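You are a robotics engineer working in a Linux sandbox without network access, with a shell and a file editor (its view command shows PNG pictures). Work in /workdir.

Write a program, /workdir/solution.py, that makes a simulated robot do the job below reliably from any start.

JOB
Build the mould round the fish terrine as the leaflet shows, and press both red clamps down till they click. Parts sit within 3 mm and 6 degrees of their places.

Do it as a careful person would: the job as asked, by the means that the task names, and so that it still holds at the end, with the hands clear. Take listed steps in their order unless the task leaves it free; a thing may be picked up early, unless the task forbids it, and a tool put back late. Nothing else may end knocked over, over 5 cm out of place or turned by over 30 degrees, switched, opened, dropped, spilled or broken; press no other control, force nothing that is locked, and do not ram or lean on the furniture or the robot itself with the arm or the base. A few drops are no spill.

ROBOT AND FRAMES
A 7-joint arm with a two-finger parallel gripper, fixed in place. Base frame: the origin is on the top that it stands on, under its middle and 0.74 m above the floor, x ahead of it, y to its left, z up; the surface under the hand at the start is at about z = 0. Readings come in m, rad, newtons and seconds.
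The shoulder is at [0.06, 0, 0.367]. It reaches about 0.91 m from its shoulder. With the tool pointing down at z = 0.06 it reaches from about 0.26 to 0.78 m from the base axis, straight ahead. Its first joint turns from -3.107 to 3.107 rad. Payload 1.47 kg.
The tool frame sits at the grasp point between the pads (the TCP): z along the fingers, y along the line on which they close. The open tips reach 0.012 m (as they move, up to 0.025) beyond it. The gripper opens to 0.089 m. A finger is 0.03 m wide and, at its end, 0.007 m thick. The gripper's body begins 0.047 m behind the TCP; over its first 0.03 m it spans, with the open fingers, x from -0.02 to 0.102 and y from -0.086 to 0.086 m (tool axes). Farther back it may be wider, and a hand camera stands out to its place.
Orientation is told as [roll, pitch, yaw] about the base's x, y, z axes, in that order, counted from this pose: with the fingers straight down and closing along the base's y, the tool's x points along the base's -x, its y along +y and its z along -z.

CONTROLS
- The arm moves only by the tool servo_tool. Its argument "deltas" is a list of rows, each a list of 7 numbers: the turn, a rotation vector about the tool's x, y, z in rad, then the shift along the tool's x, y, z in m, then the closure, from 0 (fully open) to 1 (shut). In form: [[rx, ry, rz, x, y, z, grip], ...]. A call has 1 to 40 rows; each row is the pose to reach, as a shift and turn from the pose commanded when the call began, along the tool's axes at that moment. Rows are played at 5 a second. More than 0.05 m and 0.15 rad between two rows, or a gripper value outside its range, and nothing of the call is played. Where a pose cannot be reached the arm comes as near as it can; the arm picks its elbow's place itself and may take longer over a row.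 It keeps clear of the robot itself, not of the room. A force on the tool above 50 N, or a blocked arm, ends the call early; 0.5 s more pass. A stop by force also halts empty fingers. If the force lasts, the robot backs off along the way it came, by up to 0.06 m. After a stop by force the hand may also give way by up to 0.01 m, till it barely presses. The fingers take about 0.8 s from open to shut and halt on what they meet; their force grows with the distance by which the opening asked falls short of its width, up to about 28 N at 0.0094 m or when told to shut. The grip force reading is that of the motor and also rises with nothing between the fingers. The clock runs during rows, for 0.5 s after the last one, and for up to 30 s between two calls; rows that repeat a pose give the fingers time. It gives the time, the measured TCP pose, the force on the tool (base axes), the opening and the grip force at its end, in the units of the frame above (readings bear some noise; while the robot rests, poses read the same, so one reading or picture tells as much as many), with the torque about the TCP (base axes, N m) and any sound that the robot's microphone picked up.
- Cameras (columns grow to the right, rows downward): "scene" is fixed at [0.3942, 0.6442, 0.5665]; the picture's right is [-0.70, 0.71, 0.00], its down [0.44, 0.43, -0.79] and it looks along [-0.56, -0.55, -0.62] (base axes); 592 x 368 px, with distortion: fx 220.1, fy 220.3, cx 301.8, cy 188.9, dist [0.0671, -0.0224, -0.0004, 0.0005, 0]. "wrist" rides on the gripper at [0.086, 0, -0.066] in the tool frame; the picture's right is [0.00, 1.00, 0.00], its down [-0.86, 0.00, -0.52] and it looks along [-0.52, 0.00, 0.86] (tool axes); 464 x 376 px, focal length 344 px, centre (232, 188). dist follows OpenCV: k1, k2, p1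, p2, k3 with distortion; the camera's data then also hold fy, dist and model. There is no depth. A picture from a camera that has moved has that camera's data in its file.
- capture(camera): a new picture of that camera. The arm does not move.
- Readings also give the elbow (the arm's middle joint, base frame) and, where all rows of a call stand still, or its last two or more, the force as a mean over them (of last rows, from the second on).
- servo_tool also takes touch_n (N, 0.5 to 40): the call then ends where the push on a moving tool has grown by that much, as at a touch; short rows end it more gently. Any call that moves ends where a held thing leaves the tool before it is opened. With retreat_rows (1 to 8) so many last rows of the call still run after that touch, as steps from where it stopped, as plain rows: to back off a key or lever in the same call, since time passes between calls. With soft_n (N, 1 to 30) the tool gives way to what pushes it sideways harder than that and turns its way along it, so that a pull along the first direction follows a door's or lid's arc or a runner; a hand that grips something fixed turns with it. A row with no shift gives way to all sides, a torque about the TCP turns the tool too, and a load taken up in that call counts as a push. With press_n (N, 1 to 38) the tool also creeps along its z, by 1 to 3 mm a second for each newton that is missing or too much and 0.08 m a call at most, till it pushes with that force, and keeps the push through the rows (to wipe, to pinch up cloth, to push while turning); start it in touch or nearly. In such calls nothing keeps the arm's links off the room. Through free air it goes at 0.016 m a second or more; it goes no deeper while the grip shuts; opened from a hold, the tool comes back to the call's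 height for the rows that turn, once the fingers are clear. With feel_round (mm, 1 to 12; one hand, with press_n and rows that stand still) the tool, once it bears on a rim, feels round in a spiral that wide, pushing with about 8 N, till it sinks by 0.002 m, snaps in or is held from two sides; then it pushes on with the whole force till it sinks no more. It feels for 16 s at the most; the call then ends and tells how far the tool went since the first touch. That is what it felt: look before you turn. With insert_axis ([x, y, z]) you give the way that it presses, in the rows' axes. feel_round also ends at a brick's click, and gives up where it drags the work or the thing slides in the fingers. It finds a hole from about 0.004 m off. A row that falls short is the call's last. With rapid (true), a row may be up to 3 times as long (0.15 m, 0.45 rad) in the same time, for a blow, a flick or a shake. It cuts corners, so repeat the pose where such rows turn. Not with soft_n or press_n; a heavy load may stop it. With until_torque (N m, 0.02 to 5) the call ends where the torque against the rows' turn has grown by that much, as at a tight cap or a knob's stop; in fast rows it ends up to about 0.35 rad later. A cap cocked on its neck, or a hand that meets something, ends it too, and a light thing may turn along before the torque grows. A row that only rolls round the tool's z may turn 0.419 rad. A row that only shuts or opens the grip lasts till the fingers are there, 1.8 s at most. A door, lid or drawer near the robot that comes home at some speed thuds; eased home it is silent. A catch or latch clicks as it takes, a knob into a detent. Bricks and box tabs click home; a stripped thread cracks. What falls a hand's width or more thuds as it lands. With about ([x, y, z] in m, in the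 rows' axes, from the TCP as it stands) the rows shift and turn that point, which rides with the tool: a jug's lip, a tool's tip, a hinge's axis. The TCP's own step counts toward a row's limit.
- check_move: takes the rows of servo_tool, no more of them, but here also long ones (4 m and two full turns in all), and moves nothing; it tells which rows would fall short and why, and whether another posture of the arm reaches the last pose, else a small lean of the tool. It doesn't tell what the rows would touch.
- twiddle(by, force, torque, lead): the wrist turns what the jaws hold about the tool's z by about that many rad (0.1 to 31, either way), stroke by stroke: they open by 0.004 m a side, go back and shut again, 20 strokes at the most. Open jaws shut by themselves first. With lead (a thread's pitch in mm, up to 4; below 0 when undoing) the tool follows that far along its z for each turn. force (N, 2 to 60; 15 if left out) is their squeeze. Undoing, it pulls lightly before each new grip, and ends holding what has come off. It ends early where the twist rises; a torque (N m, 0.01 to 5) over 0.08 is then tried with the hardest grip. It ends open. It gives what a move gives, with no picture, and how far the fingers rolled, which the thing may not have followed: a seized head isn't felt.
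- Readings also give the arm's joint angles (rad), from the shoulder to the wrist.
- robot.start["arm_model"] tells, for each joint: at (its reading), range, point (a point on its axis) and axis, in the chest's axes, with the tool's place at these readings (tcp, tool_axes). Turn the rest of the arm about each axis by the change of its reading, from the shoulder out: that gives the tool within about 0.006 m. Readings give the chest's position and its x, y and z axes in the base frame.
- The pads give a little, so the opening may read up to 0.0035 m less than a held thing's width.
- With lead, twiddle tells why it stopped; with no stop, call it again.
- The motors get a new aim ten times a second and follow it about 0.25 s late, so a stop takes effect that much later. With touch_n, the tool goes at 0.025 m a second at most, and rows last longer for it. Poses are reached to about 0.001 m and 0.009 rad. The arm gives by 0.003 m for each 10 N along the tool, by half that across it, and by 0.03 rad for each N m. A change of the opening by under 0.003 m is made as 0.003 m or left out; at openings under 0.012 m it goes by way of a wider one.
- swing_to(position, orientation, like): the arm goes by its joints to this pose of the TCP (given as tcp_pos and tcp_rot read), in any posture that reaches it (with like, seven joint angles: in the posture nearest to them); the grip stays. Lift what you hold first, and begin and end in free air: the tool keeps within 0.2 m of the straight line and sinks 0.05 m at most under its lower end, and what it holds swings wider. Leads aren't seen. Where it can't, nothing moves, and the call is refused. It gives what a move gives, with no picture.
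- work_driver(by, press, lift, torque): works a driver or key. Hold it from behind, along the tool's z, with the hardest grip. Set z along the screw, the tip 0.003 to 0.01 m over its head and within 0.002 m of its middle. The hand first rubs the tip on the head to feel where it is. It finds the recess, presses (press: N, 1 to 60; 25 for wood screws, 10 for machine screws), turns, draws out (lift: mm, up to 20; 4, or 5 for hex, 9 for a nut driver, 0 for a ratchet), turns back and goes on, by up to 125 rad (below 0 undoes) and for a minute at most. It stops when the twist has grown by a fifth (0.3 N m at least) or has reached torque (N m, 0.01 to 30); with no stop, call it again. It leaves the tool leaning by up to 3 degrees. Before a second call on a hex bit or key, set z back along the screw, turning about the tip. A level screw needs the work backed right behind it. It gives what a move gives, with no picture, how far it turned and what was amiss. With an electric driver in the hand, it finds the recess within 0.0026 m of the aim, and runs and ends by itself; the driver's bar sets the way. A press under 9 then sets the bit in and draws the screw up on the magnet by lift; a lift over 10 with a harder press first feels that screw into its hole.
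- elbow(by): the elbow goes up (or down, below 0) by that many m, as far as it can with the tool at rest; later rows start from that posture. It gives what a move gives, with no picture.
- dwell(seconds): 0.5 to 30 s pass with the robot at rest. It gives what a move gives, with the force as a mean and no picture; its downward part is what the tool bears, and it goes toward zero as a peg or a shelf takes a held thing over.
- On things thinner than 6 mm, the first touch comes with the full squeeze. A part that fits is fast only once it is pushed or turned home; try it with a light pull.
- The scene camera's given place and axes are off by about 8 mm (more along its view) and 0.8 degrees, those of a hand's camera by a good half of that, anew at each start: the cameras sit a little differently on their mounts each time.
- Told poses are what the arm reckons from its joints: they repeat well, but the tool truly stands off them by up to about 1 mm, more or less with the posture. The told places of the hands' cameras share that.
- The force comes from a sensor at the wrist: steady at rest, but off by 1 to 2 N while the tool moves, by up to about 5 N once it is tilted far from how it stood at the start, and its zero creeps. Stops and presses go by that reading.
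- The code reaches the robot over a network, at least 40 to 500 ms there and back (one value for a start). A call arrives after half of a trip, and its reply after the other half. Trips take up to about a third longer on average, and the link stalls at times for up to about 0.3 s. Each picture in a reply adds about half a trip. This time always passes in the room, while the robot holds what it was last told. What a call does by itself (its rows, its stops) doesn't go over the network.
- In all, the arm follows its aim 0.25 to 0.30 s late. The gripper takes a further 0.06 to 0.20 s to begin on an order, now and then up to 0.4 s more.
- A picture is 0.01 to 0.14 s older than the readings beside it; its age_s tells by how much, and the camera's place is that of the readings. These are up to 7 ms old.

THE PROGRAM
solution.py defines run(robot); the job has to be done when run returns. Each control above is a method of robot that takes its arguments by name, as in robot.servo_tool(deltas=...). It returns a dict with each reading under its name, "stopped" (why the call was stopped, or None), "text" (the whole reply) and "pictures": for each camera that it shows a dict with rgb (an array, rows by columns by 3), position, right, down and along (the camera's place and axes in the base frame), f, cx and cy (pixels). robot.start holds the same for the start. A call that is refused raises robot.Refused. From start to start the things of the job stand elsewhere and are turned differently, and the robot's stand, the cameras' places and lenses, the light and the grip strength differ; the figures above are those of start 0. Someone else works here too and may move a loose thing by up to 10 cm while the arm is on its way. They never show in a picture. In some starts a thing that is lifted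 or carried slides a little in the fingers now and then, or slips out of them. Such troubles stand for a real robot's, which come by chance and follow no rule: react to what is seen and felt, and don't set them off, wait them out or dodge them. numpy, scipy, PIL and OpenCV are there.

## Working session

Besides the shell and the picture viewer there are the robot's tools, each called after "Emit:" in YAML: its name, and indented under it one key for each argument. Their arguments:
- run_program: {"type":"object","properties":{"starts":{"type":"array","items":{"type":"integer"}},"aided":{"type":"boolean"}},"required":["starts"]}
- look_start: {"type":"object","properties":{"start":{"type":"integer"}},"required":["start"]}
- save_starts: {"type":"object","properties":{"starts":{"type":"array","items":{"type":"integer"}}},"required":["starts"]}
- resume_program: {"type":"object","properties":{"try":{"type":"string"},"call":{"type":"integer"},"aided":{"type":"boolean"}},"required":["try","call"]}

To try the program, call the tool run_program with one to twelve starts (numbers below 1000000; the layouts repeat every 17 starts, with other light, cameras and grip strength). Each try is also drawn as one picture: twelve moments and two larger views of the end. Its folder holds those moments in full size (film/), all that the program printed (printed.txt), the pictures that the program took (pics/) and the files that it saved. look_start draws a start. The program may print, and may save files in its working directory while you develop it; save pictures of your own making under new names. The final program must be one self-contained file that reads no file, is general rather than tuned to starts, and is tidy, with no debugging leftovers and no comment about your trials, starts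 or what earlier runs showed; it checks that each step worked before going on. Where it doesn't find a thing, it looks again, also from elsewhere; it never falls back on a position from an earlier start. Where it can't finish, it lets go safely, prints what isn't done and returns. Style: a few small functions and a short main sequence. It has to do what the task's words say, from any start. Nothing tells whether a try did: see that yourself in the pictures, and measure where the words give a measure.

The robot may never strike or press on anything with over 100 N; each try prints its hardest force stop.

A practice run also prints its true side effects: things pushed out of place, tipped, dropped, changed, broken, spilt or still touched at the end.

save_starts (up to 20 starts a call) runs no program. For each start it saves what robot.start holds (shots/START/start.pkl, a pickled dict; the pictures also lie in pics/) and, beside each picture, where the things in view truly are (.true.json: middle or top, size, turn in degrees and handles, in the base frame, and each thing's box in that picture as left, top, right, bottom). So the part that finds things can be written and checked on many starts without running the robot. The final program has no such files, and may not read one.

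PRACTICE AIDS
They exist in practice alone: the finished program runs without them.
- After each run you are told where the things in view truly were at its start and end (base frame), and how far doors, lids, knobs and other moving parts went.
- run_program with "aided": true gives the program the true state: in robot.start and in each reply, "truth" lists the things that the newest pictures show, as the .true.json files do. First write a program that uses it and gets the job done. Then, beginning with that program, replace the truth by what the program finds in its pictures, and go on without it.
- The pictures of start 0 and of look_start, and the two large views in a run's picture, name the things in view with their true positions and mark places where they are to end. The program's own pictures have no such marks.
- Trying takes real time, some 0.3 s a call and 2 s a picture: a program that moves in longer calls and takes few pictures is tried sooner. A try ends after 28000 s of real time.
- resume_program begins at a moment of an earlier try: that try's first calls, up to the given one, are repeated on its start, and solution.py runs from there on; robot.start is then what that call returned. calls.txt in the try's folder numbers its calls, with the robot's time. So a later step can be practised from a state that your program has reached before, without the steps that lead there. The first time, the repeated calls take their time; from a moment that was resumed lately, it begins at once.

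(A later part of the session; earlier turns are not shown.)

```bash
cd /workdir; cat dev/p1_arm.py; cat dev/p3_job.py
```

```text
"""Builds the terrine mould: terrine, long plates, end plates, pressing board, clamps."""
from dataclasses import dataclass, replace
from itertools import product

import cv2
import numpy as np
from scipy.spatial.transform import Rotation


class Trouble(Exception):
    """A step did not work."""


# ---------------------------------------------------------------- poses (4 x 4)

def shift(x=0.0, y=0.0, z=0.0):
    pose = np.eye(4)
    pose[:3, 3] = x, y, z
    return pose


def turn(x=0.0, y=0.0, z=0.0):
    pose = np.eye(4)
    pose[:3, :3] = Rotation.from_rotvec([x, y, z]).as_matrix()
    return pose


def nudge(six):
    return shift(*six[:3]) @ turn(*six[3:])


def offset(a, b):
    """Shift and rotation vector from pose a to pose b, along a's axes."""
    step = inv(a) @ b
    return np.r_[step[:3, 3], Rotation.from_matrix(step[:3, :3]).as_rotvec()]


def apply(pose, points):
    return points @ np.swapaxes(pose[..., :3, :3], -1, -2) + pose[..., None, :3, 3]


def at_height(pose, z):
    return shift(z=z - pose[2, 3]) @ pose


def heading(pose):
    return np.arctan2(pose[1, 0], pose[0, 0])


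inv, norm = np.linalg.inv, np.linalg.norm
DOWN = turn(y=np.pi)                                    # fingers straight down
CAMERA_TILT = 0.542                                     # hand camera's axis from the tool's
CAMERA = shift(0.086, 0, -0.066) @ turn(y=-CAMERA_TILT) @ turn(z=np.pi / 2)
FULL_OPENING = 0.089


def tip_reach(opening):
    """How far the finger tips stand beyond the TCP."""
    return np.interp(opening, [0, 0.018, 0.036, 0.053, 0.071, 0.089],
                     [0.0245, 0.0253, 0.0244, 0.0221, 0.0183, 0.0123])


# ---------------------------------------------------------------- the arm

class Kinematics:
    """The arm's model, to choose postures clear of the joints' ends with the elbow up."""

    def __init__(self, start):
        model, chest = start["arm_model"], np.array(start["chest position"])
        self.at, self.range = np.array(model["at"]), np.array(model["range"])
        self.axes = model["axis"] / norm(model["axis"], axis=1, keepdims=True)
        self.points = np.vstack([model["point"], model["tcp"]]) + chest
        self.tool = np.array(model["tool_axes"]).T
        self.shoulder = self.points[0]

    def forward(self, q):
        """Joint points (the TCP last), joint axes and tool axes for rows of joint angles."""
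        rot = np.tile(np.eye(3), (len(q), 1, 1))
        points, axes = [np.tile(self.shoulder, (len(q), 1))], []
        for j, axis in enumerate(self.axes):
            axes.append(rot @ axis)
            rot = rot @ Rotation.from_rotvec(np.outer(q[:, j] - self.at[j], axis)).as_matrix()
            points.append(points[-1] + rot @ (self.points[j + 1] - self.points[j]))
        return np.stack(points, 1), np.stack(axes, 1), rot @ self.tool

    def follow(self, q, pose, rounds):
        """Moves rows of joint angles to the pose by least joint motion; also gives their miss."""
        for _ in range(rounds):
            points, axes, rot = self.forward(q)
            twist = Rotation.from_matrix(pose[:3, :3] @ rot.transpose(0, 2, 1)).as_rotvec()
            miss = np.c_[pose[:3, 3] - points[:, 7], 0.3 * twist]
            jac = np.concatenate([np.cross(axes, points[:, 7:] - points[:, :7]), 0.3 * axes], 2)
            gram = jac.transpose(0, 2, 1) @ jac + 2e-5 * np.eye(6)
            step = (jac @ np.linalg.solve(gram, miss[..., None]))[..., 0]
            q = q + step / np.maximum(1, 2 * abs(step).max(1, keepdims=True))
        return q, norm(miss, axis=1)

    def strain(self, q):
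        """Grows as joints near their ends and as the elbow stands out behind or sideways."""
        room = np.minimum(q - self.range[:, 0], self.range[:, 1] - q)
        room[:, 3] = np.minimum(2.5 * room[:, 3], q[:, 3] - 0.45)
        points = self.forward(q)[0] - self.shoulder
        ahead = points[:, 7, :2] / norm(points[:, 7, :2], axis=1, keepdims=True)
        elbow = points[:, 3, :2]
        astray = norm(elbow - ahead * np.maximum(0, (elbow * ahead).sum(1))[:, None], axis=1)
        return ((np.maximum(0, 0.5 - room) / 0.35) ** 4).sum(1) + (astray / 0.12) ** 4 + astray

    def plan(self, path, near):
        """The best joint angles to begin a path of poses with, and what the path costs."""
        bearing = np.arctan2(*(path[-1][:2, 3] - self.shoulder[:2])[::-1])
        q = np.array([[bearing - a, 0.2, a, 2.2, b, c, d] for a, (b, c), d in product(
            (0, -0.4, 0.4, -0.9, 0.9), ((0, 0.7), (-1.2, 0.3), (1.2, 0.3), (-1.2, -0.2), (1.2, -0.2)),
            (-2, 0, 2))])
        q, worst = self.follow(q, path[-1], 20)
        q[:, 6] = (q[:, 6] + np.pi) % (2 * np.pi) - np.pi
        cost, travel = self.strain(q), 0
        for a, b in zip(path[::-1], path[-2::-1]):
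            for part in (0.25, 0.5, 0.75, 1):
                before, (q, miss) = q, self.follow(q, a @ nudge(part * offset(a, b)), 4)
                cost, worst = np.maximum(cost, self.strain(q)), np.maximum(worst, miss)
                travel = travel + abs(q - before).max(1)
        cost += 1e3 * (worst > 0.001) + 0.3 * travel + 0.1 * abs(q[:, 4]) + 0.02 * abs(q - near).sum(1)
        return q[cost.argmin()], cost.min()


class Arm:
    """Moves the tool and keeps track of the pose last commanded."""

    def __init__(self, robot):
        self.robot, self.model = robot, Kinematics(robot.start)
        self.opening, self.heard = FULL_OPENING, ""
        self.note(robot.start)
        self.aim = self.pose

    def note(self, reply):
        self.reply = reply
        rot = np.eye(4)
        rot[:3, :3] = Rotation.from_euler("xyz", reply["tcp_rot"]).as_matrix()
        self.pose = shift(*reply["tcp_pos"]) @ rot @ DOWN
        self.joints = np.array(reply["joint angles"])
        self.heard += str(reply.get("heard", ""))
        return reply

    def row(self, pose):
        six = offset(self.aim, pose)
        return [*map(float, six[3:]), *map(float, six[:3]), float(1 - self.opening / FULL_OPENING)]

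    def move(self, pose, speed=0.1, **options):
        """Goes straight to the pose; False if something ended the move early."""
        six = offset(self.aim, pose)
        count = int(np.clip(5 * max(norm(six[:3]) / speed, norm(six[3:]) / 0.4) + 1, 1, 38))
        rows = [self.row(self.aim @ nudge(six * k / count)) for k in range(1, count + 1)]
        stopped = self.note(self.robot.servo_tool(deltas=rows + rows[-1:], **options))["stopped"]
        self.aim = self.pose if stopped or "soft_n" in options or "press_n" in options else pose
        return not stopped

    def swing(self, pose, joints=None):
        """Goes by the joints, through free air; False if the arm doesn't get there."""
        if joints is None:
            joints = self.model.plan([pose], self.joints)[0]
        angles = Rotation.from_matrix((pose @ DOWN)[:3, :3]).as_euler("xyz")
        try:
            reply = self.robot.swing_to(position=pose[:3, 3].tolist(), orientation=angles.tolist(), like=joints.tolist())
        except self.robot.Refused:
            return False
        stopped = self.note(reply)["stopped"]
        self.aim = self.pose if stopped else pose
        return not stopped

    def reaches(self, pose):
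        """Whether the robot's own body leaves room for the hand at this pose."""
        text = self.robot.check_move(deltas=[self.row(pose)])["text"]
        return "fall short" not in text or "another posture" in text

    def jaws(self, opening):
        self.opening = opening
        return self.note(self.robot.servo_tool(deltas=[self.row(self.aim)] * 4))["opening"]

    def push(self, newtons):
        self.note(self.robot.servo_tool(deltas=[self.row(self.aim)] * 10, press_n=newtons))
        self.aim = self.pose



# ---------------------------------------------------------------- the parts and how to hold them

REST = 0.004                                            # floor of the tray and of the drainer
CARRY = 0.135                                           # underside of a part on its way
ALOFT = 0.3                                             # the empty hand on its way
CLAMP_TOP = 0.111                                       # a clamp standing in its sockets, before the click
MOST_ROLL = 0.8                                         # of the hand, taking a part that leans
CROSSWISE, REVERSED = turn(z=np.pi / 2), turn(z=np.pi)


@dataclass
class Grip:
    tips: np.ndarray            # between the finger tips, in the part's frame: z toward the hand, y across
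    width: float                # what lies between the pads
    wide: float                 # opening with which the fingers come in round it
    squeeze: float = 0.0        # opening asked for to hold it
    floor: float = 0.0          # in the mould, the finger tips stay above this
    flat: bool = False          # whether it is for a part that lies flat

    def grasp(self, flip=0.0, lean=0.0):
        """The tool's pose in the part's frame, leaning about the middle of the pads' touch."""
        return (self.tips @ shift(z=0.01) @ turn(z=flip) @ turn(y=lean)
                @ DOWN @ shift(z=0.01 - tip_reach(self.width)))

    def above_floor(self, tool):
        """The tool's pose, raised until the fingers keep clear of what lies in the mould."""
        lowest = tool[2, 3] - abs(tool[2, :3]) @ (0.015, self.width / 2 + 0.01, tip_reach(self.width))
        return shift(z=max(0, self.floor - lowest)) @ tool


@dataclass
class Part:
    shape: Shape
    seats: list                 # its places, in the base's frame
    grip: Grip
    clear: float                # height over its seat down to which nothing is in its way
    play: float                 # how far from its seat it may end
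    touch: float = 3.0          # force at which lowering it stops
    lead_in: float = 0.004      # from this far above its goal it finds its seat by itself
    slack: tuple = ()           # how it can slide in the fingers (three shifts, three turns)
    span: float = 0.0           # lying flat, it is taken across so much of its height


PARTS = [
    Part(TERRINE, [shift(z=0.026)], Grip(shift(z=0.016), width=0.053, wide=0.066, squeeze=0.0503),
         clear=0.025, play=0.002, lead_in=0.006, slack=(0.015, 0.001, 0.035, 0, 0.5, 0)),
    Part(LONG_PLATE, [shift(0, y, 0.016) for y in (0.0313, -0.0313)],
         Grip(shift(z=0.046), width=0.004, wide=0.03, floor=0.0775), clear=0.078, play=0.002, span=0.066),
    Part(END_PLATE, [shift(x, 0, 0.016) @ CROSSWISE for x in (0.084, -0.084)],
         Grip(shift(z=0.042), width=0.004, wide=0.03, floor=0.0775),
         clear=0.085, play=0.003, touch=5, lead_in=0.008, span=0.066),
    Part(BOARD, [shift(z=0.076)], Grip(shift(z=0.016) @ CROSSWISE, width=0.024, wide=0.045),
         clear=0.025, play=0.0025, slack=(0.001, 0.0005, 0.008, 0.1, 0, 0.15)),
    Part(CLAMP, [shift(x, 0, 0.018) @ CROSSWISE for x in (0.05, -0.05)],
         Grip(shift(z=0.072), width=0.014, wide=0.04, floor=0.088),
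         clear=0.03, play=0.003, touch=8, lead_in=0.009, slack=(0, 0.001, 0.008, 0.6, 0, 0), span=0.025),
]


class Mishap(Trouble):
    """A part was missed or has left the fingers; it can be looked for and taken again."""


def eased(pose):
    """The pose, drawn toward the distance from the shoulder at which the arm moves freely."""
    out = pose[:2, 3] - (0.06, 0)
    return shift(*out / norm(out) * np.clip(np.clip(norm(out), 0.3, 0.6) - norm(out), -0.12, 0.12)) @ pose


def level(pose):
    return shift(*pose[:3, 3]) @ turn(z=heading(pose))


def roll_of(pose):
    return np.arctan2(pose[2, 1], pose[2, 2])


def facing(pose, like):
    """The same pose of a symmetric part, turned end for end if that is nearer to the other."""
    return pose if pose[:3, 0] @ like[:3, 0] > 0 else pose @ REVERSED


def squared(shape, grip, pose):
    """The pose to which the closing fingers bring a part that rocks on its feet or leans far over."""
    roll = roll_of(pose)
    if abs(roll) < 0.15:
        return pose @ turn(x=-roll)
    return pose if grip.flat else shape.moved(pose, turn(x=np.clip(roll, -MOST_ROLL, MOST_ROLL) - roll))


def lookouts(tool):
    """Poses on the way to a grasp: one aloft, and two from which the camera sees the part's two sides."""
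    tool = tool @ turn(x=-np.arctan(tool[2, 1] / tool[2, 2]))
    place = shift(*tool[:3, 3])
    return [eased(at_height(tool, ALOFT))] + [
        place @ turn(z=angle) @ inv(place) @ tool @ shift(x=0.035, z=-0.115) for angle in (-0.5, 0.5)]


# ---------------------------------------------------------------- the job

class Bench:
    """The arm, and what it knows of the things in front of it."""

    def __init__(self, robot):
        self.robot, self.arm = robot, Arm(robot)
        self.mount, self.base = np.eye(4), None
        self.ledge = None                               # the drainer's outer holders, y outward
        self.loose, self.built = [], []                 # (shape, pose) and (shape, seat)
        self.snags = []                                 # points at which the fingers met something
        self.pulled = False                             # whether the tray has been drawn back
        self.taken_at = None                            # the tool's pose where it took what it holds

    # looking

    def things(self):
        return self.loose + [(shape, self.base @ seat) for shape, seat in self.built]

    def in_mould(self, pose):
        return all(abs((inv(self.base) @ pose)[:2, 3]) < BASE.half[:2])

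    def covers(self, *more):
        return [box for shape, pose in [*self.things(), *more] for box in shape.covers(pose)]

    def look(self):
        picture = self.robot.capture(camera="wrist")["pictures"]["wrist"]
        return View(picture, finger_covers(self.arm.pose, self.arm.reply["opening"])).set_up(self.mount, self.covers())

    def look_down(self, pose, z, angle):
        """Looks from above a place, with the hand turned by an angle from facing away from the arm."""
        x, y = pose[:2, 3]
        self.arm.swing(shift(x, y, z) @ turn(z=np.arctan2(y, x - 0.06) + np.pi + angle) @ DOWN)
        return self.look()

    def look_round(self, pose):
        self.rise()
        return [self.look_down(eased(pose), 0.37, angle) for angle in np.linspace(-2.6, 2.6, 6)]

    def seek(self, shape, near, radius, views=None, height=REST, fallen=False):
        """Finds a thing in these views, else looks round for it, also from other places."""
        for angle in (0, 0.4, -0.4):
            views = views or self.look_round(turn(z=angle) @ near)
            views = [view.set_up(self.mount, self.covers()) for view in views]
            trials = [(guesses(views, shape, near, radius, [shift(z=height)]), LEVEL)]
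            if fallen:
                trials.append((guesses(views, shape, near, radius, tumbled(shape)), FALLEN))
            pose, views = find(views, shape, *trials), None
            if pose is not None:
                return pose
        raise Trouble(f"the {shape.name} is not to be seen")
< truncated lines 334-376 >
...              self.arm.jaws(FULL_OPENING)
            views.append(self.look())
        nearby = scatter(shape, guess[None], ASKEW * (5, 5, 1, 1, 1, 3), 5000)
        return find(views, shape, ([at_height(level(guess), height)], LEVEL / 2), ([guess], ASKEW / 2),
                    (nearby, ASKEW), needed=0.33), views

    def in_hand(self, view, part, grasp):
        """The pose of the part that the fingers hold."""
        meant, slack = self.arm.pose @ inv(grasp), np.array(part.slack)
        if not part.slack:
            return meant
        slid = scatter(part.shape, meant[None], slack, 6000)
        pose = find([view.set_up(self.mount)], part.shape, ([meant], np.minimum(slack, ASKEW / 10)),
                    (slid[(slid @ part.shape.head)[:, 2, 3] < (meant @ part.shape.head)[2, 3] + 0.003], slack / 6))
        return meant if pose is None else pose

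    # planning

    def crowding(self, tool, opening):
        """How many points of other things lie in the hand's way."""
        points = np.vstack([apply(pose, shape.edges[:, :3])
                            for shape, pose in [*self.things(), (BARE_BASE, self.base)]] + self.snags)
        body = tool @ shift(0.04, 0, -0.135), np.array([0.16, 0.18, 0.2])
        return sum((abs(apply(inv(pose), points)) < size / 2).all(1).sum()
                   for pose, size in [body, *finger_covers(tool, opening)])

    def propped(self, shape):
        """Where a part lies with its top raised on the drainer's holders, for a finger to get under it."""
        return self.ledge @ shift(0, -0.002, 0.017 + shape.half[1]) @ turn(x=1.33) @ inv(shape.head)

    def grip_for(self, part, pose):
        """The grip that suits the way a part stands, leans or lies, where the fingers have most room."""
        roll, top = abs(roll_of(pose)), part.shape.half[2]
        if roll < 0.3 or not part.span:
            return part.grip
        slant = replace(part.grip, tips=shift(z=top - 0.016), wide=part.grip.width + 0.014)
        if norm((pose - self.propped(part.shape))[:3, 3]) < 0.02:
            return slant
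        flat = Grip(shift(0, -0.006, top - part.span / 2) @ turn(x=-np.pi / 2), part.span, part.span + 0.01, flat=True)
        grips = [replace(grip, tips=shift(x=along * part.shape.half[0]) @ grip.tips)
                 for along in (0, 0.3, -0.3, 0.6, -0.6) for grip in [slant] * int(roll < 1.1) + [flat] * int(roll > 0.7)]
        return min(grips, key=lambda grip: self.crowding(squared(part.shape, grip, pose) @ grip.grasp(), grip.wide))

    def ways(self, grip, pose, goals):
        """Ways to hold a part and move it to a goal, the easiest for the arm first: (joints, grasp, goal)."""
        ways, lifted = [], at_height(pose, CARRY)
        for flip, lean, goal in product((0, np.pi), (0, -0.15, 0.15, -0.3, 0.3), goals):
            grasp = grip.grasp(flip, lean)
            if len(goals) == 1 or norm(offset(level(pose), goal)[3:]) < 2.4:
                path = [p @ grasp for p in (lifted, pose, lifted, eased(lifted), at_height(goal, CARRY), goal)]
                joints, cost = self.arm.model.plan(lookouts(pose @ grasp) + path, self.arm.joints)
                cost += (4 if grip.floor or grip.squeeze else 8) * abs(lean) + min(3, self.crowding(pose @ grasp, grip.wide))
                ways.append((cost, joints, grasp, goal))
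        return [way[1:] for way in sorted(ways, key=lambda way: way[0])]

    def easiest(self, tools):
        """Which of these poses the hand best comes down to, and the joints to begin with."""
        plans = [self.arm.model.plan([eased(at_height(tool, ALOFT)), tool], self.arm.joints) for tool in tools]
        best = np.argmin([cost for _, cost in plans])
        return tools[best], plans[best][0]

    # moving

    def rise(self):
        """Lifts the empty hand clear of everything."""
        if self.arm.aim[2, 3] < 0.17:
            self.arm.move(at_height(self.arm.aim, 0.17))
        if self.arm.aim[2, 3] < ALOFT - 0.01:
            self.arm.move(eased(at_height(self.arm.aim, ALOFT)))

    def pull_tray(self, terrine, tool):
        """Draws the tray away from the robot's stand until the hand has room at the terrine."""
        tray = self.seek(TRAY, terrine, 0.13, height=0)
        tray = tray if (inv(tray) @ terrine)[1, 3] < 0 else tray @ REVERSED
        need = next((d for d in np.arange(0.005, 0.04, 0.005) if self.arm.reaches(shift(*d * tray[:3, 1]) @ tool)), 0.04)
        pull = shift(*(need + 0.004) * tray[:3, 1])
        side = np.sign((inv(tray) @ self.base)[0, 3])
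        rim, joints = self.easiest([tray @ shift(0.123 * side, 0.03, 0.007 + tip_reach(0)) @ turn(z=angle) @ DOWN
                                    for angle in (np.pi / 2, -np.pi / 2)])
        self.arm.jaws(0.024)
        if not (self.arm.swing(eased(at_height(rim, ALOFT)), joints) and self.arm.move(shift(z=0.12) @ rim)
                and self.arm.move(shift(z=0.02) @ rim) and self.arm.move(rim, touch_n=5)):
            raise Mishap("the tray's rim is out of reach")
        if self.arm.jaws(0) > 0.001:
            self.arm.move(pull @ rim, speed=0.02)
            self.loose = [(shape, pose if shape in (LONG_PLATE, END_PLATE) else pull @ pose) for shape, pose in self.loose]
        self.arm.jaws(0.02)
        return pull @ terrine

    def reach_for(self, part, pose, ways):
        """Swings above a part for the first way that leaves the hand room, gripping higher if need be."""
        for up in np.arange(0, part.shape.half[2] - part.grip.tips[2, 3] - 0.014, 0.005):
            for joints, grasp, goal in ways[:6]:
                tool = shift(z=up) @ pose @ grasp
                if self.arm.reaches(tool) and self.arm.swing(lookouts(tool)[0], joints):
                    return inv(pose) @ tool, goal
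        raise Trouble(f"the {part.shape.name} is out of reach")

    def approach(self, part, guess, seat):
        """Brings the open hand up to a part; gives the part's pose, the grip, the grasp and where it is to go."""
        shape = part.shape
        for _ in range(6):
            self.rise()
            self.arm.jaws(part.grip.wide)
            guess = guess if roll_of(guess) > -0.3 else guess @ REVERSED
            grip = self.grip_for(part, guess)
            held = squared(shape, grip, guess)
            goals = [self.propped(shape)] if grip.flat else [self.base @ seat, self.base @ seat @ REVERSED]
            ways = self.ways(grip, held, goals)
            if shape is TERRINE and not self.pulled and not self.arm.reaches(held @ ways[0][1]):
                self.pulled, guess = True, self.pull_tray(guess, held @ ways[0][1])
                continue
            grasp, goal = self.reach_for(part, held, ways)
            pose, views = self.examine(shape, guess, held @ grasp, seat[2, 3] if self.in_mould(guess) else REST)
            if pose is None:
                guess = self.seek(shape, guess, 0.2, fallen=True)
                continue
            step, guess = offset(guess, pose), pose
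            if norm(step[:3]) < 0.02 and norm(step[3:]) < 0.3:
                self.arm.jaws(grip.wide)
                for back in (0.1, 0.05):
                    self.arm.move(squared(shape, grip, pose) @ grasp @ shift(z=-back))
                views.append(self.look())
                if fit(views[-1:], shape, [pose], LEVEL / 6)[1] > 0.12:
                    return refine(views, shape, pose, LEVEL / 3)[0], grip, grasp, goal
        raise Trouble(f"the {shape.name} does not stay where it was seen")

    def carry(self, part, tool, **options):
        """Moves with a part in the fingers; False if something ended the move early."""
        arrived = self.arm.move(tool, **options)
        if self.arm.reply["opening"] < part.grip.squeeze + 0.001 or "left the tool" in str(self.arm.reply["stopped"]):
            self.taken_at = None
            raise Mishap(f"the {part.shape.name} slipped out")
        return arrived

    def pick(self, part, pose, grip, grasp):
        """Takes a part and lifts it straight up; gives the grasp as it came about."""
        pose = squared(part.shape, grip, pose)
        tool = grip.above_floor(pose @ grasp) if self.in_mould(pose) else pose @ grasp
        if not self.arm.move(tool, touch_n=4):
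            if norm((self.arm.pose - tool)[:3, 3]) > 0.005:
                self.snags += [box[:3, 3] for box, _ in finger_covers(self.arm.pose, grip.wide)[:2]]
                self.arm.move(tool @ shift(z=-0.06))
                raise Mishap(f"the fingers met something at the {part.shape.name}")
            tool = self.arm.pose @ shift(z=-0.0025)
            self.arm.move(tool)
        opening = self.arm.jaws(grip.squeeze)
        if opening < grip.squeeze + 0.001 or not -0.0035 < opening - grip.width < 0.01:
            raise Mishap(f"the fingers missed the {part.shape.name}")
        self.taken_at, grasp = tool, inv(pose) @ tool
        self.carry(part, at_height(pose, CARRY) @ grasp, speed=0.06)
        self.carry(part, eased(at_height(pose, CARRY)) @ grasp)
        return grasp

    def prop(self, part, goal, grasp):
        """Lays a part that lay flat on the drainer's holders."""
        self.carry(part, at_height(goal, CARRY) @ grasp)
        self.carry(part, shift(z=0.02) @ goal @ grasp)
        self.carry(part, shift(z=-0.003) @ goal @ grasp, touch_n=3)
        self.release()
        self.loose.append((part.shape, goal))

    def align(self, part, seat, grasp):
        """Measures the held part and the base; gives the tool's goal and how far the part hangs below it."""
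        view, middle = self.look(), part.shape.middle
        meant, held = self.arm.pose @ inv(grasp), self.in_hand(view, part, grasp)
        self.track_base([view], (part.shape, held))
        slide = offset(meant @ middle, held @ middle)
        swing = slide[4] - np.clip(slide[4], -0.1, 0.1)
        slide[4] -= swing
        return self.base @ seat @ middle @ inv(nudge(slide)) @ inv(middle) @ grasp, abs(swing) * part.shape.half[0]

    def put(self, part, seat, grasp):
        """Lowers the held part into its seat by touch and lets go; tries a little aside if it is blocked."""
        self.carry(part, at_height(self.base @ seat, CARRY) @ grasp)
        goal, droop = self.align(part, seat, grasp)
        self.carry(part, at_height(goal, self.arm.aim[2, 3]))
        for x, y in ((0, 0), (0, 0), (0, 1), (0, -1), (1, 0), (-1, 0)):
            self.carry(part, shift(z=part.clear + droop) @ goal)
            goal, droop = self.align(part, seat, grasp)
            goal = shift(*(self.base @ seat)[:3, :3] @ (0.002 * x, 0.0015 * y, 0)) @ goal
            self.carry(part, shift(z=part.clear + droop) @ goal)
            self.carry(part, part.grip.above_floor(shift(z=-0.004) @ goal), touch_n=part.touch)
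            if self.arm.pose[2, 3] < part.grip.above_floor(goal)[2, 3] + droop + part.lead_in:
                return self.release()
        self.put_back()
        raise Mishap(f"the {part.shape.name} did not go in")

    def release(self):
        self.taken_at = None
        self.arm.jaws(self.arm.reply["opening"] + 0.012)
        self.arm.move(self.arm.aim @ shift(z=-0.06))

    def put_back(self):
        """Sets whatever the hand holds down where it was taken."""
        if self.taken_at is not None:
            above = shift(z=CARRY) @ self.taken_at
            self.arm.move(at_height(self.arm.aim, above[2, 3]))
            self.arm.move(above)
            self.arm.move(self.taken_at, touch_n=3)
            self.release()

    def seated(self, part, seat, grasp):
        """Looks at a part just set down; gives its pose and whether it sits in its place."""
        shape = part.shape
        pose, views = self.examine(shape, self.base @ seat, self.base @ seat @ grasp, seat[2, 3])
        if pose is None:
            return self.base @ seat, False
        self.track_base(views, (shape, pose))
        miss = abs(offset(self.base @ seat @ shape.middle, pose @ shape.middle))
        aside = max(miss[0], miss[1] + miss[5] * shape.half[0] / 2)
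        return pose, aside < part.play and miss[2] < 0.003 and max(miss[3:]) < 0.08

    def choose(self, shape):
        """Takes a part off the list of the loose ones: one that stands first, the outer one first."""
        return self.loose.pop(max((pose[2, 2] > 0.9, -norm((pose - self.ledge)[:2, 3]), k)
                                  for k, (other, pose) in enumerate(self.loose) if other is shape)[2])[1]

    def install(self, part, seat):
        """Brings a loose part to its seat, anew after a slip or if it ends out of place."""
        pose, self.snags = self.choose(part.shape), []
        for _ in range(8):
            try:
                pose, grip, grasp, goal = self.approach(part, pose, seat)
                grasp = self.pick(part, pose, grip, grasp)
                if grip.flat:
                    self.prop(part, goal, grasp)
                    pose = self.choose(part.shape)
                    continue
                seat = facing(seat, inv(self.base) @ goal)
                self.put(part, seat, grasp)
                pose, sits = self.seated(part, seat, grasp)
                if sits:
                    self.built.append((part.shape, seat))
                    return
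            except Mishap as mishap:
                print(f"{mishap}; trying again")
                self.arm.jaws(min(FULL_OPENING, max(self.arm.reply["opening"] + 0.01, part.grip.wide)))
                if norm((self.arm.pose - pose)[:2, 3]) > 0.08:
                    pose = self.seek(part.shape, self.arm.pose, 0.2, fallen=True)
        raise Trouble(f"the {part.shape.name} does not come to sit in its place")

    def press(self, seat):
        """Presses a clamp down with the closed fingers until it clicks."""
        self.rise()
        self.arm.jaws(0)
        bar = at_height(self.base @ seat, CLAMP_TOP + tip_reach(0))
        top, joints = self.easiest([bar @ turn(z=k * np.pi / 2) @ DOWN for k in range(4)])
        if not (self.arm.swing(eased(at_height(top, ALOFT)), joints) and self.arm.move(shift(z=0.05) @ top)
                and self.arm.move(shift(z=0.008) @ top)):
            raise Trouble("a clamp is out of reach for pressing")
        self.arm.move(shift(z=-0.004) @ top, touch_n=3)
        for newtons in (18, 26, 34):
            self.arm.push(newtons)
            if "snap" in self.arm.heard:
                self.arm.move(shift(z=0.05) @ top)
                return
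        raise Trouble("a clamp does not click")


def run(robot):
    bench = Bench(robot)
    steps = [(part, seat) for part in PARTS for seat in part.seats]
    try:
        bench.survey()
        while steps:
            part, seat = steps[0]
            bench.arm.heard = ""
            bench.install(part, seat)
            if part.shape is CLAMP:
                bench.press(seat)
            steps.pop(0)
    except (Trouble, robot.Refused) as trouble:
        print(f"Stopped: {trouble}. Not done: {', '.join(part.shape.name for part, _ in steps)}.")
        bench.put_back()
    bench.rise()
```

```bash
cd /workdir; sed -n 148,197p dev/p3_job.py; cat dev/p2_eye.py
```

```text
            pose, views = find(views, shape, *trials), None
            if pose is not None:
                return pose
        raise Trouble(f"the {shape.name} is not to be seen")

    def calibrate(self):
        """Finds the base and, by it, the camera's true place on its mount; gives views round the base."""
        views = self.look_round(self.arm.pose)
        self.base = self.seek(BARE_BASE, self.arm.pose, 0.55, views, height=0)
        around = self.look_round(self.base)
        self.base = self.seek(BARE_BASE, self.base, 0.12, around, height=0)
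        views += around + [self.look_down(eased(turn(z=angle / 10) @ self.base), 0.23, angle)
                           for angle in (1.6, 0.8, 0, -0.8, -1.6)]
        for _ in range(4):
            views = [view.set_up(self.mount) for view in views]
            self.base, change = refine(views, BARE_BASE, self.base, 2 * LEVEL, [0.006] * 3 + [0.01] * 3)
            self.mount = self.mount @ change
        return around

    def survey(self):
        """Finds the base and the loose parts."""
        views = self.calibrate()
        for shape in (TERRINE, BOARD, CLAMP, CLAMP):
            self.loose.append((shape, self.seek(shape, self.base, 0.5, views)))
        drainer = self.seek(DRAINER, self.base, 0.5, views, height=0)
        views = self.look_round(drainer)
        for shape in (END_PLATE, END_PLATE, LONG_PLATE, LONG_PLATE):
            self.loose.append((shape, self.seek(shape, drainer, 0.11, views)))
        outer = max((pose for _, pose in self.loose[-2:]), key=lambda pose: norm((pose - drainer)[:2, 3]))
        self.ledge = outer if (inv(outer) @ drainer)[1, 3] < 0 else outer @ REVERSED

    def track_base(self, views, *more):
        """Measures the base anew, as far as it shows past the parts."""
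        views = [view.set_up(self.mount, self.covers(*more)) for view in views]
        if sum(len(view.match(BASE, self.base, 2)[0]) for view in views) > 30:
            pose, rating = fit(views, BASE, [self.base], LEVEL / 3)
            if rating < 0.12:
                pose = find(views, BASE, (guesses(views, BASE, self.base, 0.12, [shift()]), LEVEL))
            self.base = self.base if pose is None else facing(pose, self.base)

    def examine(self, shape, guess, tool, height):
        """Measures a part from both sides; gives its pose (None if it isn't there) and the views."""
        views = []
        for lookout in lookouts(tool)[1:]:
            self.arm.move(lookout)
            if not views:
                self.arm.jaws(FULL_OPENING)
            views.append(self.look())
        nearby = scatter(shape, guess[None], ASKEW * (5, 5, 1, 1, 1, 3), 5000)
        return find(views, shape, ([at_height(level(guess), height)], LEVEL / 2), ([guess], ASKEW / 2),


# ---------------------------------------------------------------- what things look like

# Hue (OpenCV's 0 to 180), its tolerance, and the ranges of saturation and value.
COLOURS = dict(green=(46, 20, (30, 255), (35, 255)), wood=(16, 7, (55, 255), (45, 255)),
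               red=(0, 7, (85, 255), (40, 255)), blue=(107, 10, (65, 255), (35, 255)),
               black=(0, 90, (0, 110), (0, 115)), steel=(0, 90, (0, 62), (45, 255)))
AXES = np.eye(3)


def box_edges(middle, size, radius=0.0):
    """Rows of (point, direction, normal, normal, radius) along the rounded edges of a box."""
    half, rows = np.array(size) / 2 - radius, []
    for along, s, t in product(range(3), (-1, 1), (-1, 1)):
        a, b = s * AXES[(along + 1) % 3], t * AXES[(along + 2) % 3]
        count = round(1.4 * np.sqrt(half[along] / 0.0005))
        rows += [np.r_[middle + (a + b + AXES[along] * ((2 * k + 1) / count - 1)) * half,
                       AXES[along], a, b, radius] for k in range(count)]
    return rows


def ring_edges(middle, radius, count=12):
    """The same rows round the top rim of an upright cylinder."""
    outward = [np.array([np.cos(a), np.sin(a), 0]) for a in np.arange(count) * 2 * np.pi / count]
    return [np.r_[middle + radius * out, np.cross(AXES[2], out), AXES[2], out, 0] for out in outward]


def spaced(half, count=1):
    """Even steps from -half to half, the middle one first."""
    return sorted(np.linspace(-half, half, 2 * count + 1), key=abs)


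def spots(colour, xs, ys, zs):
    return [(colour, point) for point in product(xs, ys, zs)]


def table_round(length, width):
    return (spots("blue", spaced(0.45 * length, 2), (-width / 2 - 0.011, width / 2 + 0.011), [0.012])
            + spots("blue", (-length / 2 - 0.011, length / 2 + 0.011), spaced(0.4 * width), [0.012]))


class Shape:
    """A thing as boxes, edges and coloured spots: x along it, z up, the origin under its middle."""

    def __init__(self, name, boxes, paint, sharp=lambda x, y, z: True, rings=()):
        self.name, self.boxes = name, boxes
        self.edges = np.array([row for box in boxes for row in box_edges(*box) if sharp(*abs(row[:3]))]
                              + [row for ring in rings for row in ring_edges(*ring)])
        self.colours = np.array([list(COLOURS).index(colour) for colour, _ in paint])
        self.spots = np.array([point for _, point in paint], float)
        self.half = np.max([np.add(np.abs(box[0]), np.divide(box[1], 2)) for box in boxes], axis=0)
        self.head, self.middle = shift(z=self.edges[:, 2].max() - 0.007), shift(z=self.half[2] / 2)

    def moved(self, poses, nudges):
        """The poses after shifts and turns about a point just under the thing's top."""
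        return poses @ self.head @ nudges @ inv(self.head)

    def covers(self, pose):
        return [(pose @ shift(*box[0]), np.array(box[1])) for box in self.boxes]


def plate(name, length, colour, slot_x, mouth_z):
    ear = length / 2 - slot_x - 0.0027
    pieces = (0, 2 * slot_x - 0.0054), ((length - ear) / 2, ear), ((ear - length) / 2, ear)
    return Shape(name, [((x, 0, 0.033), (size, 0.004, 0.066)) for x, size in pieces],
                 spots(colour, spaced(0.4 * length, 2), [0], (0.042, 0.022, 0.06)),
                 lambda x, y, z: abs(x - slot_x) > 0.003 or abs(z - mouth_z) < 0.032)


def rack(name, length, width):
    return Shape(name, [((0, 0, 0.006), (length, width, 0.012), 0.0015)],
                 spots("steel", spaced(0.44 * length), (-0.44 * width, 0.44 * width), [0.004])
                 + table_round(length, width),
                 lambda x, y, z: z > 0.01 and (x < 0.43 * length or y < 0.43 * width))


SLAB, PLINTH = ((0, 0, 0.008), (0.219, 0.129, 0.0156), 0.001), ((0, 0, 0.0215), (0.1608, 0.0553, 0.01), 0.0005)
SOCKETS = [(socket, 0.0085) for socket in product((-0.05, 0.05), (-0.052, 0.052), [0.032])]
BASE_PAINT = spots("steel", spaced(0.1, 2), spaced(0.055), [0.016]) + table_round(0.22, 0.13)
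BARE_BASE = Shape("mould base", [SLAB, PLINTH], BASE_PAINT, lambda x, y, z: z > 0.0255 or 0.0145 < z < 0.015, SOCKETS)
BASE = Shape("mould base", [SLAB], BASE_PAINT, lambda x, y, z: z > 0.0145, SOCKETS)
TRAY, DRAINER = rack("tray", 0.25, 0.27), rack("drainer", 0.25, 0.23)
TERRINE = Shape("terrine", [((0, 0, 0.025), (0.157, 0.0526, 0.05), 0.0045), ((0, 0, 0.025), (0.157, 0.047, 0.0446))],
                spots("green", spaced(0.07, 3), spaced(0.018), [0.05]), lambda x, y, z: z > 0.0454 and (x > 0.078 or x < 0.073 and y < 0.023))
LONG_PLATE = plate("long plate", 0.194, "steel", 0.084, 0.066)
END_PLATE = plate("end plate", 0.092, "black", 0.031, 0)
BOARD = Shape("pressing board", [((0, 0, 0.005), (0.16, 0.055, 0.01), 0.001),
                                 ((0, 0, 0.023), (0.024, 0.024, 0.026), 0.012)],
              spots("wood", spaced(0.072, 3), (-0.02, 0.02), [0.01]), lambda x, y, z: z < 0.01)
CLAMP = Shape("clamp", [((0, 0, 0.086), (0.1215, 0.0136, 0.014), 0.0022)]
              + [((x, 0, 0.04), (0.006, 0.006, 0.079), 0.0029) for x in (-0.052, 0.052)],
              spots("red", spaced(0.054, 4), [0], [0.088]), lambda x, y, z: not 0.062 < z < 0.08)


def finger_covers(tool, opening):
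    """Boxes round the two fingers."""
    tip = tip_reach(opening)
    return [(tool @ shift(0, sign * (opening + thick) / 2, (end - 0.03) / 2), np.array([wide, thick, end + 0.03]))
            for wide, thick, end in ((0.032, 0.009, tip + 0.001), (0.036, 0.02, tip - 0.022), (0.04, 0.043, tip - 0.036))
            for sign in (-1, 1)]


# ---------------------------------------------------------------- finding things in pictures

RANDOM = np.random.default_rng(0)


class View:
    """A picture of the hand camera, with its colours and its distances to edges by direction."""

    def __init__(self, picture, fingers):
        self.fingers, self.told = fingers, shift(*picture["position"])
        self.told[:3, :3] = Rotation.from_matrix(
            np.column_stack([picture["right"], picture["down"], picture["along"]])).as_matrix()
        self.focus, self.middle = picture["f"], np.array([picture["cx"], picture["cy"]]) - 0.5
        self.rgb = picture["rgb"].astype(np.float32)
        smooth = cv2.GaussianBlur(picture["rgb"], (0, 0), 0.9)
        h, s, v = cv2.split(cv2.cvtColor(smooth, cv2.COLOR_RGB2HSV).astype(int))
        self.colours = np.array([(abs((h - hue + 90) % 180 - 90) <= width) & (s >= s0) & (s <= s1)
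                                 & (v >= v0) & (v <= v1) for hue, width, (s0, s1), (v0, v1) in COLOURS.values()])
        dx, dy = (cv2.Sobel(smooth, cv2.CV_32F, *d) for d in ((1, 0), (0, 1)))
        across = 0.5 * np.arctan2((2 * dx * dy).sum(2), (dx * dx - dy * dy).sum(2))
        edges = cv2.Canny(smooth, 18, 36, L2gradient=True) > 0
        self.distance = np.array([cv2.distanceTransform(
            np.uint8(~(edges & (abs(np.cos(across - a)) < 0.3))), cv2.DIST_L2, 3) for a in np.arange(12) * np.pi / 12])

    def set_up(self, mount, covers=()):
        """Takes up the camera's true place on its mount, and how deep it sees past the covers."""
        self.camera = self.told @ mount
        height, width = self.rgb.shape[:2]
        rays = np.array([*(np.mgrid[0.5:height:2, 0.5:width:2][::-1] - self.middle[:, None, None]) / self.focus])
        rays = np.float32([*rays, np.ones_like(rays[0])])
        depth = np.full(rays.shape[1:], 9.0)
        for pose, size in [*self.fingers, *covers]:
            local = inv(pose) @ self.camera
            ends = (np.outer((-0.5, 0.5), size) - local[:3, 3])[..., None, None] / (np.tensordot(local[:3, :3], rays, 1) + 1e-9)
            enter, leave = ends.min(0).max(0), ends.max(0).min(0)
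            depth = np.where((enter > 0) & (enter < leave), np.minimum(depth, enter - 0.002), depth)
        self.depth = cv2.resize(cv2.erode(depth, np.ones((3, 3))), (width, height), interpolation=cv2.INTER_NEAREST)
        self.depth[:3] = self.depth[-3:] = self.depth[:, :3] = self.depth[:, -3:] = 0
        return self

    def pixels(self, points):
        return points[..., :2] / np.maximum(points[..., 2:], 0.01) * self.focus + self.middle

    def sees(self, points):
        """The nearest row and column of points in the camera's frame, and whether they show."""
        pixels = self.pixels(points)
        u, v = (np.clip(pixels[..., k] + 0.5, 0, self.depth.shape[1 - k] - 1).astype(int) for k in (0, 1))
        return v, u, (points[..., 2] > 0.01) & (points[..., 2] < self.depth[v, u])

    def outline(self, edges, poses):
        """Edges at these poses: points in the camera's frame, directions in the picture, which face it."""
        local = (inv(self.camera) @ poses).astype(np.float32)
        point, along, a, b, radius = np.split(edges.astype(np.float32), (3, 6, 9, 12), 1)
        sight = -local[..., None, :3, 3] @ local[..., :3, :3] - point
        front_a, front_b = (np.einsum("...k,...k", sight, normal)[..., None] for normal in (a, b))
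        bulge = (a * abs(front_b) + b * abs(front_a)) / (np.hypot(front_a, front_b) + 1e-9)
        point, along = apply(local, point + radius * bulge), along @ np.swapaxes(local[..., :3, :3], -1, -2)
        facing = (front_a * front_b < 0) | ((front_a > 0) & (radius < 0.0015))
        return point, along[..., :2] * point[..., 2:] - point[..., :2] * along[..., 2:], facing[..., 0]

    def match(self, shape, pose, reach):
        """The shape's edges that show, where the picture has each, its normal and its contrast."""
        points, along, shows = self.outline(shape.edges, pose)
        shows &= self.sees(points)[2]
        at, along = self.pixels(points[shows]), along[shows] / norm(along[shows], axis=1, keepdims=True)
        normal, steps = along[:, ::-1] * (1, -1), np.arange(-reach - 1, reach + 1.1, 0.25)
        if not len(at):
            return shape.edges[shows], at, normal, at[:, 0]
        line = at[:, None] + steps[:, None] * normal[:, None]
        profile = sum(cv2.remap(self.rgb, np.float32(line + k * along[:, None]), None, cv2.INTER_CUBIC,
                                borderMode=cv2.BORDER_REPLICATE) for k in (-2, -1, 0, 1, 2)) / 5
        slope, steps = norm(profile[:, 6:] - profile[:, :-6], axis=2), steps[4:-4]
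        left, mid, right = slope[:, :-2], slope[:, 1:-1], slope[:, 2:]
        peaks = np.sqrt(mid) * (mid > left) * (mid >= right)
        best = np.arange(len(at)), (peaks * np.exp(-0.5 * (steps / reach) ** 2)).argmax(1)
        fine = 0.125 * (left - right)[best] / np.minimum((left - 2 * mid + right)[best], -1e-6)
        found = at + (steps[best[1]] + fine.clip(-0.25, 0.25))[:, None] * normal
        return shape.edges[shows], found, normal, peaks[best] ** 2


def rate(views, shape, poses, blur):
    """How well each pose fits the views (0 to 1), with edges up to blur metres off; what is hidden counts a little."""
    edges = shape.edges[np.linspace(0, len(shape.edges) - 1, int(np.clip(0.4 / blur, 50, 150))).astype(int)]
    hits = edge_count = painted = spot_count = 0
    for view in views:
        points, along, facing = view.outline(edges, poses)
        v, u, shows = view.sees(points)
        direction = np.rint(np.arctan2(along[..., 1], along[..., 0]) * 12 / np.pi).astype(int) % 12
        reach = 1.5 + blur * view.focus / np.maximum(points[..., 2], 0.1)
        hits = hits + (np.maximum(0, 1 - view.distance[direction, v, u] / reach) * (facing & shows)).sum(1)
        edge_count = edge_count + (facing * np.where(shows, 1, 0.15)).sum(1)
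        v, u, shows = view.sees(apply(inv(view.camera) @ poses, shape.spots))
        painted = painted + (view.colours[shape.colours, v, u] & shows).sum(1)
        spot_count = spot_count + np.where(shows, 1, 0.1).sum(1)
    return hits / edge_count * np.minimum(1, 1.25 * painted / spot_count) ** 2


def scatter(shape, poses, spread, count):
    """Poses at random within the spread (three shifts, three turns) of the given ones."""
    six = RANDOM.uniform(-1, 1, (count, 6)) * spread
    nudges = np.tile(np.eye(4), (count, 1, 1))
    nudges[:, :3, 3], nudges[:, :3, :3] = six[:, :3], Rotation.from_rotvec(six[:, 3:]).as_matrix()
    return shape.moved(poses[np.arange(count) % len(poses)], nudges)


def guesses(views, shape, near, radius, attitudes):
    """Poses in these attitudes round a place, wherever the pictures show the shape's colours."""
    steps = np.arange(-radius, radius, 0.008)
    places = np.array([shift(*near[:2, 3] + (x, y)) for x in steps for y in steps if np.hypot(x, y) < radius])
    found = []
    for angle, attitude in product(np.arange(18) * np.pi / 18, attitudes):
        poses, painted, seen = places @ turn(z=angle) @ attitude, 0, 0
        for view in views:
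            v, u, shows = view.sees(apply(inv(view.camera) @ poses, shape.spots[::2]))
            painted, seen = painted + (view.colours[shape.colours[::2], v, u] & shows).sum(1), seen + shows.sum(1)
        found.append(poses[painted > 0.5 * seen + 1])
    return np.concatenate(found)


def search(views, shape, poses, spread):
    """Narrows many poses down to the few that fit the views best."""
    for scale, keep in ((1, 200), (0.6, 60), (0.35, 20), (0.2, 8), (0.1, 3)):
        ratings = np.concatenate([rate(views, shape, poses[k:k + 1000], 0.008 * scale)
                                  for k in range(0, len(poses), 1000)])
        order = np.argsort(-ratings)
        cells = np.unique(np.rint(poses[order, :3, 3] / (0.008 * scale)), axis=0, return_index=True)[1]
        best = poses[order[np.sort(cells)[:keep]]]
        poses = np.concatenate([best, scatter(shape, best, spread * scale, 800 + 10 * len(best))])
    return best


def refine(views, shape, pose, give, play=(0,) * 6):
    """Fits the shape's edges to the views, as far as give lets its pose and play the camera's mount.

    Gives the pose and the change of the mount.
    """
    give = np.r_[give, play]
    x, free = np.zeros(12), np.flatnonzero(give)

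    def seen_as(view, y):
        return view.camera @ inv(view.camera @ nudge(y[6:])) @ shape.moved(pose, nudge(y[:6]))

    def misses(y, found):
        return np.concatenate([((view.pixels(view.outline(edges, seen_as(view, y))[0]) - at) * normal).sum(1)
                               for view, (edges, at, normal, _) in zip(views, found)])

    for reach in (6, 4, 3, 2, 2):
        found = [view.match(shape, seen_as(view, x), reach) for view in views]
        contrast, miss = np.concatenate([f[3] for f in found]), misses(x, found)
        slopes = np.array([(misses(x + 5e-4 * np.eye(12)[k], found) - miss) / 5e-4 * give[k] for k in free]).T
        for _ in range(4):
            weight = (contrast > 8) * np.minimum(1, contrast / 40) / (1 + (4 * miss / reach) ** 2) / 2
            step = -np.linalg.solve(slopes.T * weight @ slopes + np.eye(len(free)),
                                    slopes.T @ (weight * miss) + x[free] / give[free])
            x[free] += step * give[free]
            miss = miss + slopes @ step
    return shape.moved(pose, nudge(x[:6])), nudge(x[6:])


def fit(views, shape, poses, give):
    """The best of these poses once refined, and its rating."""
    poses = np.array([refine(views, shape, pose, give)[0] for pose in poses])
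    ratings = rate(views, shape, poses, 0.001)
    return poses[ratings.argmax()], ratings.max()


LEVEL = np.array([0.006, 0.006, 0, 0, 0, 0.1])          # how a guess at a thing standing level may be off
ASKEW = np.array([0.006, 0.006, 0.012, 0.12, 0.12, 0.1])
FALLEN = np.array([0.008, 0.012, 0.008, 0.3, 0.12, 0.15])


def tumbled(shape):
    """Attitudes in which a thing may lie after a fall: flat, leaning, or standing on something."""
    upright = shape.half[2] / 2
    lying = (1.57, 0.008), (1.57, 0.022), (1.57, 0.088), (1.15, 0.025), (1.15, 0.04), (0.6, upright + 0.005)
    return ([shift(z=z) @ turn(x=sign * roll) @ inv(shape.middle) for roll, z in lying for sign in (1, -1)]
            + [shift(z=z) for z in (0.002, 0.014, 0.026, 0.08)])


def find(views, shape, *trials, needed=0.25):
    """Tries (poses, spread) pairs; a later one counts only if it fits clearly better. Gives a pose or None."""
    best = None
    for poses, spread in trials:
        if len(poses) and needed < 0.85:
            pose, rating = fit(views, shape, search(views, shape, np.array(poses), spread), spread)
            if rating > needed:
                best, needed = pose, 1.15 * rating + 0.02
    return best
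```

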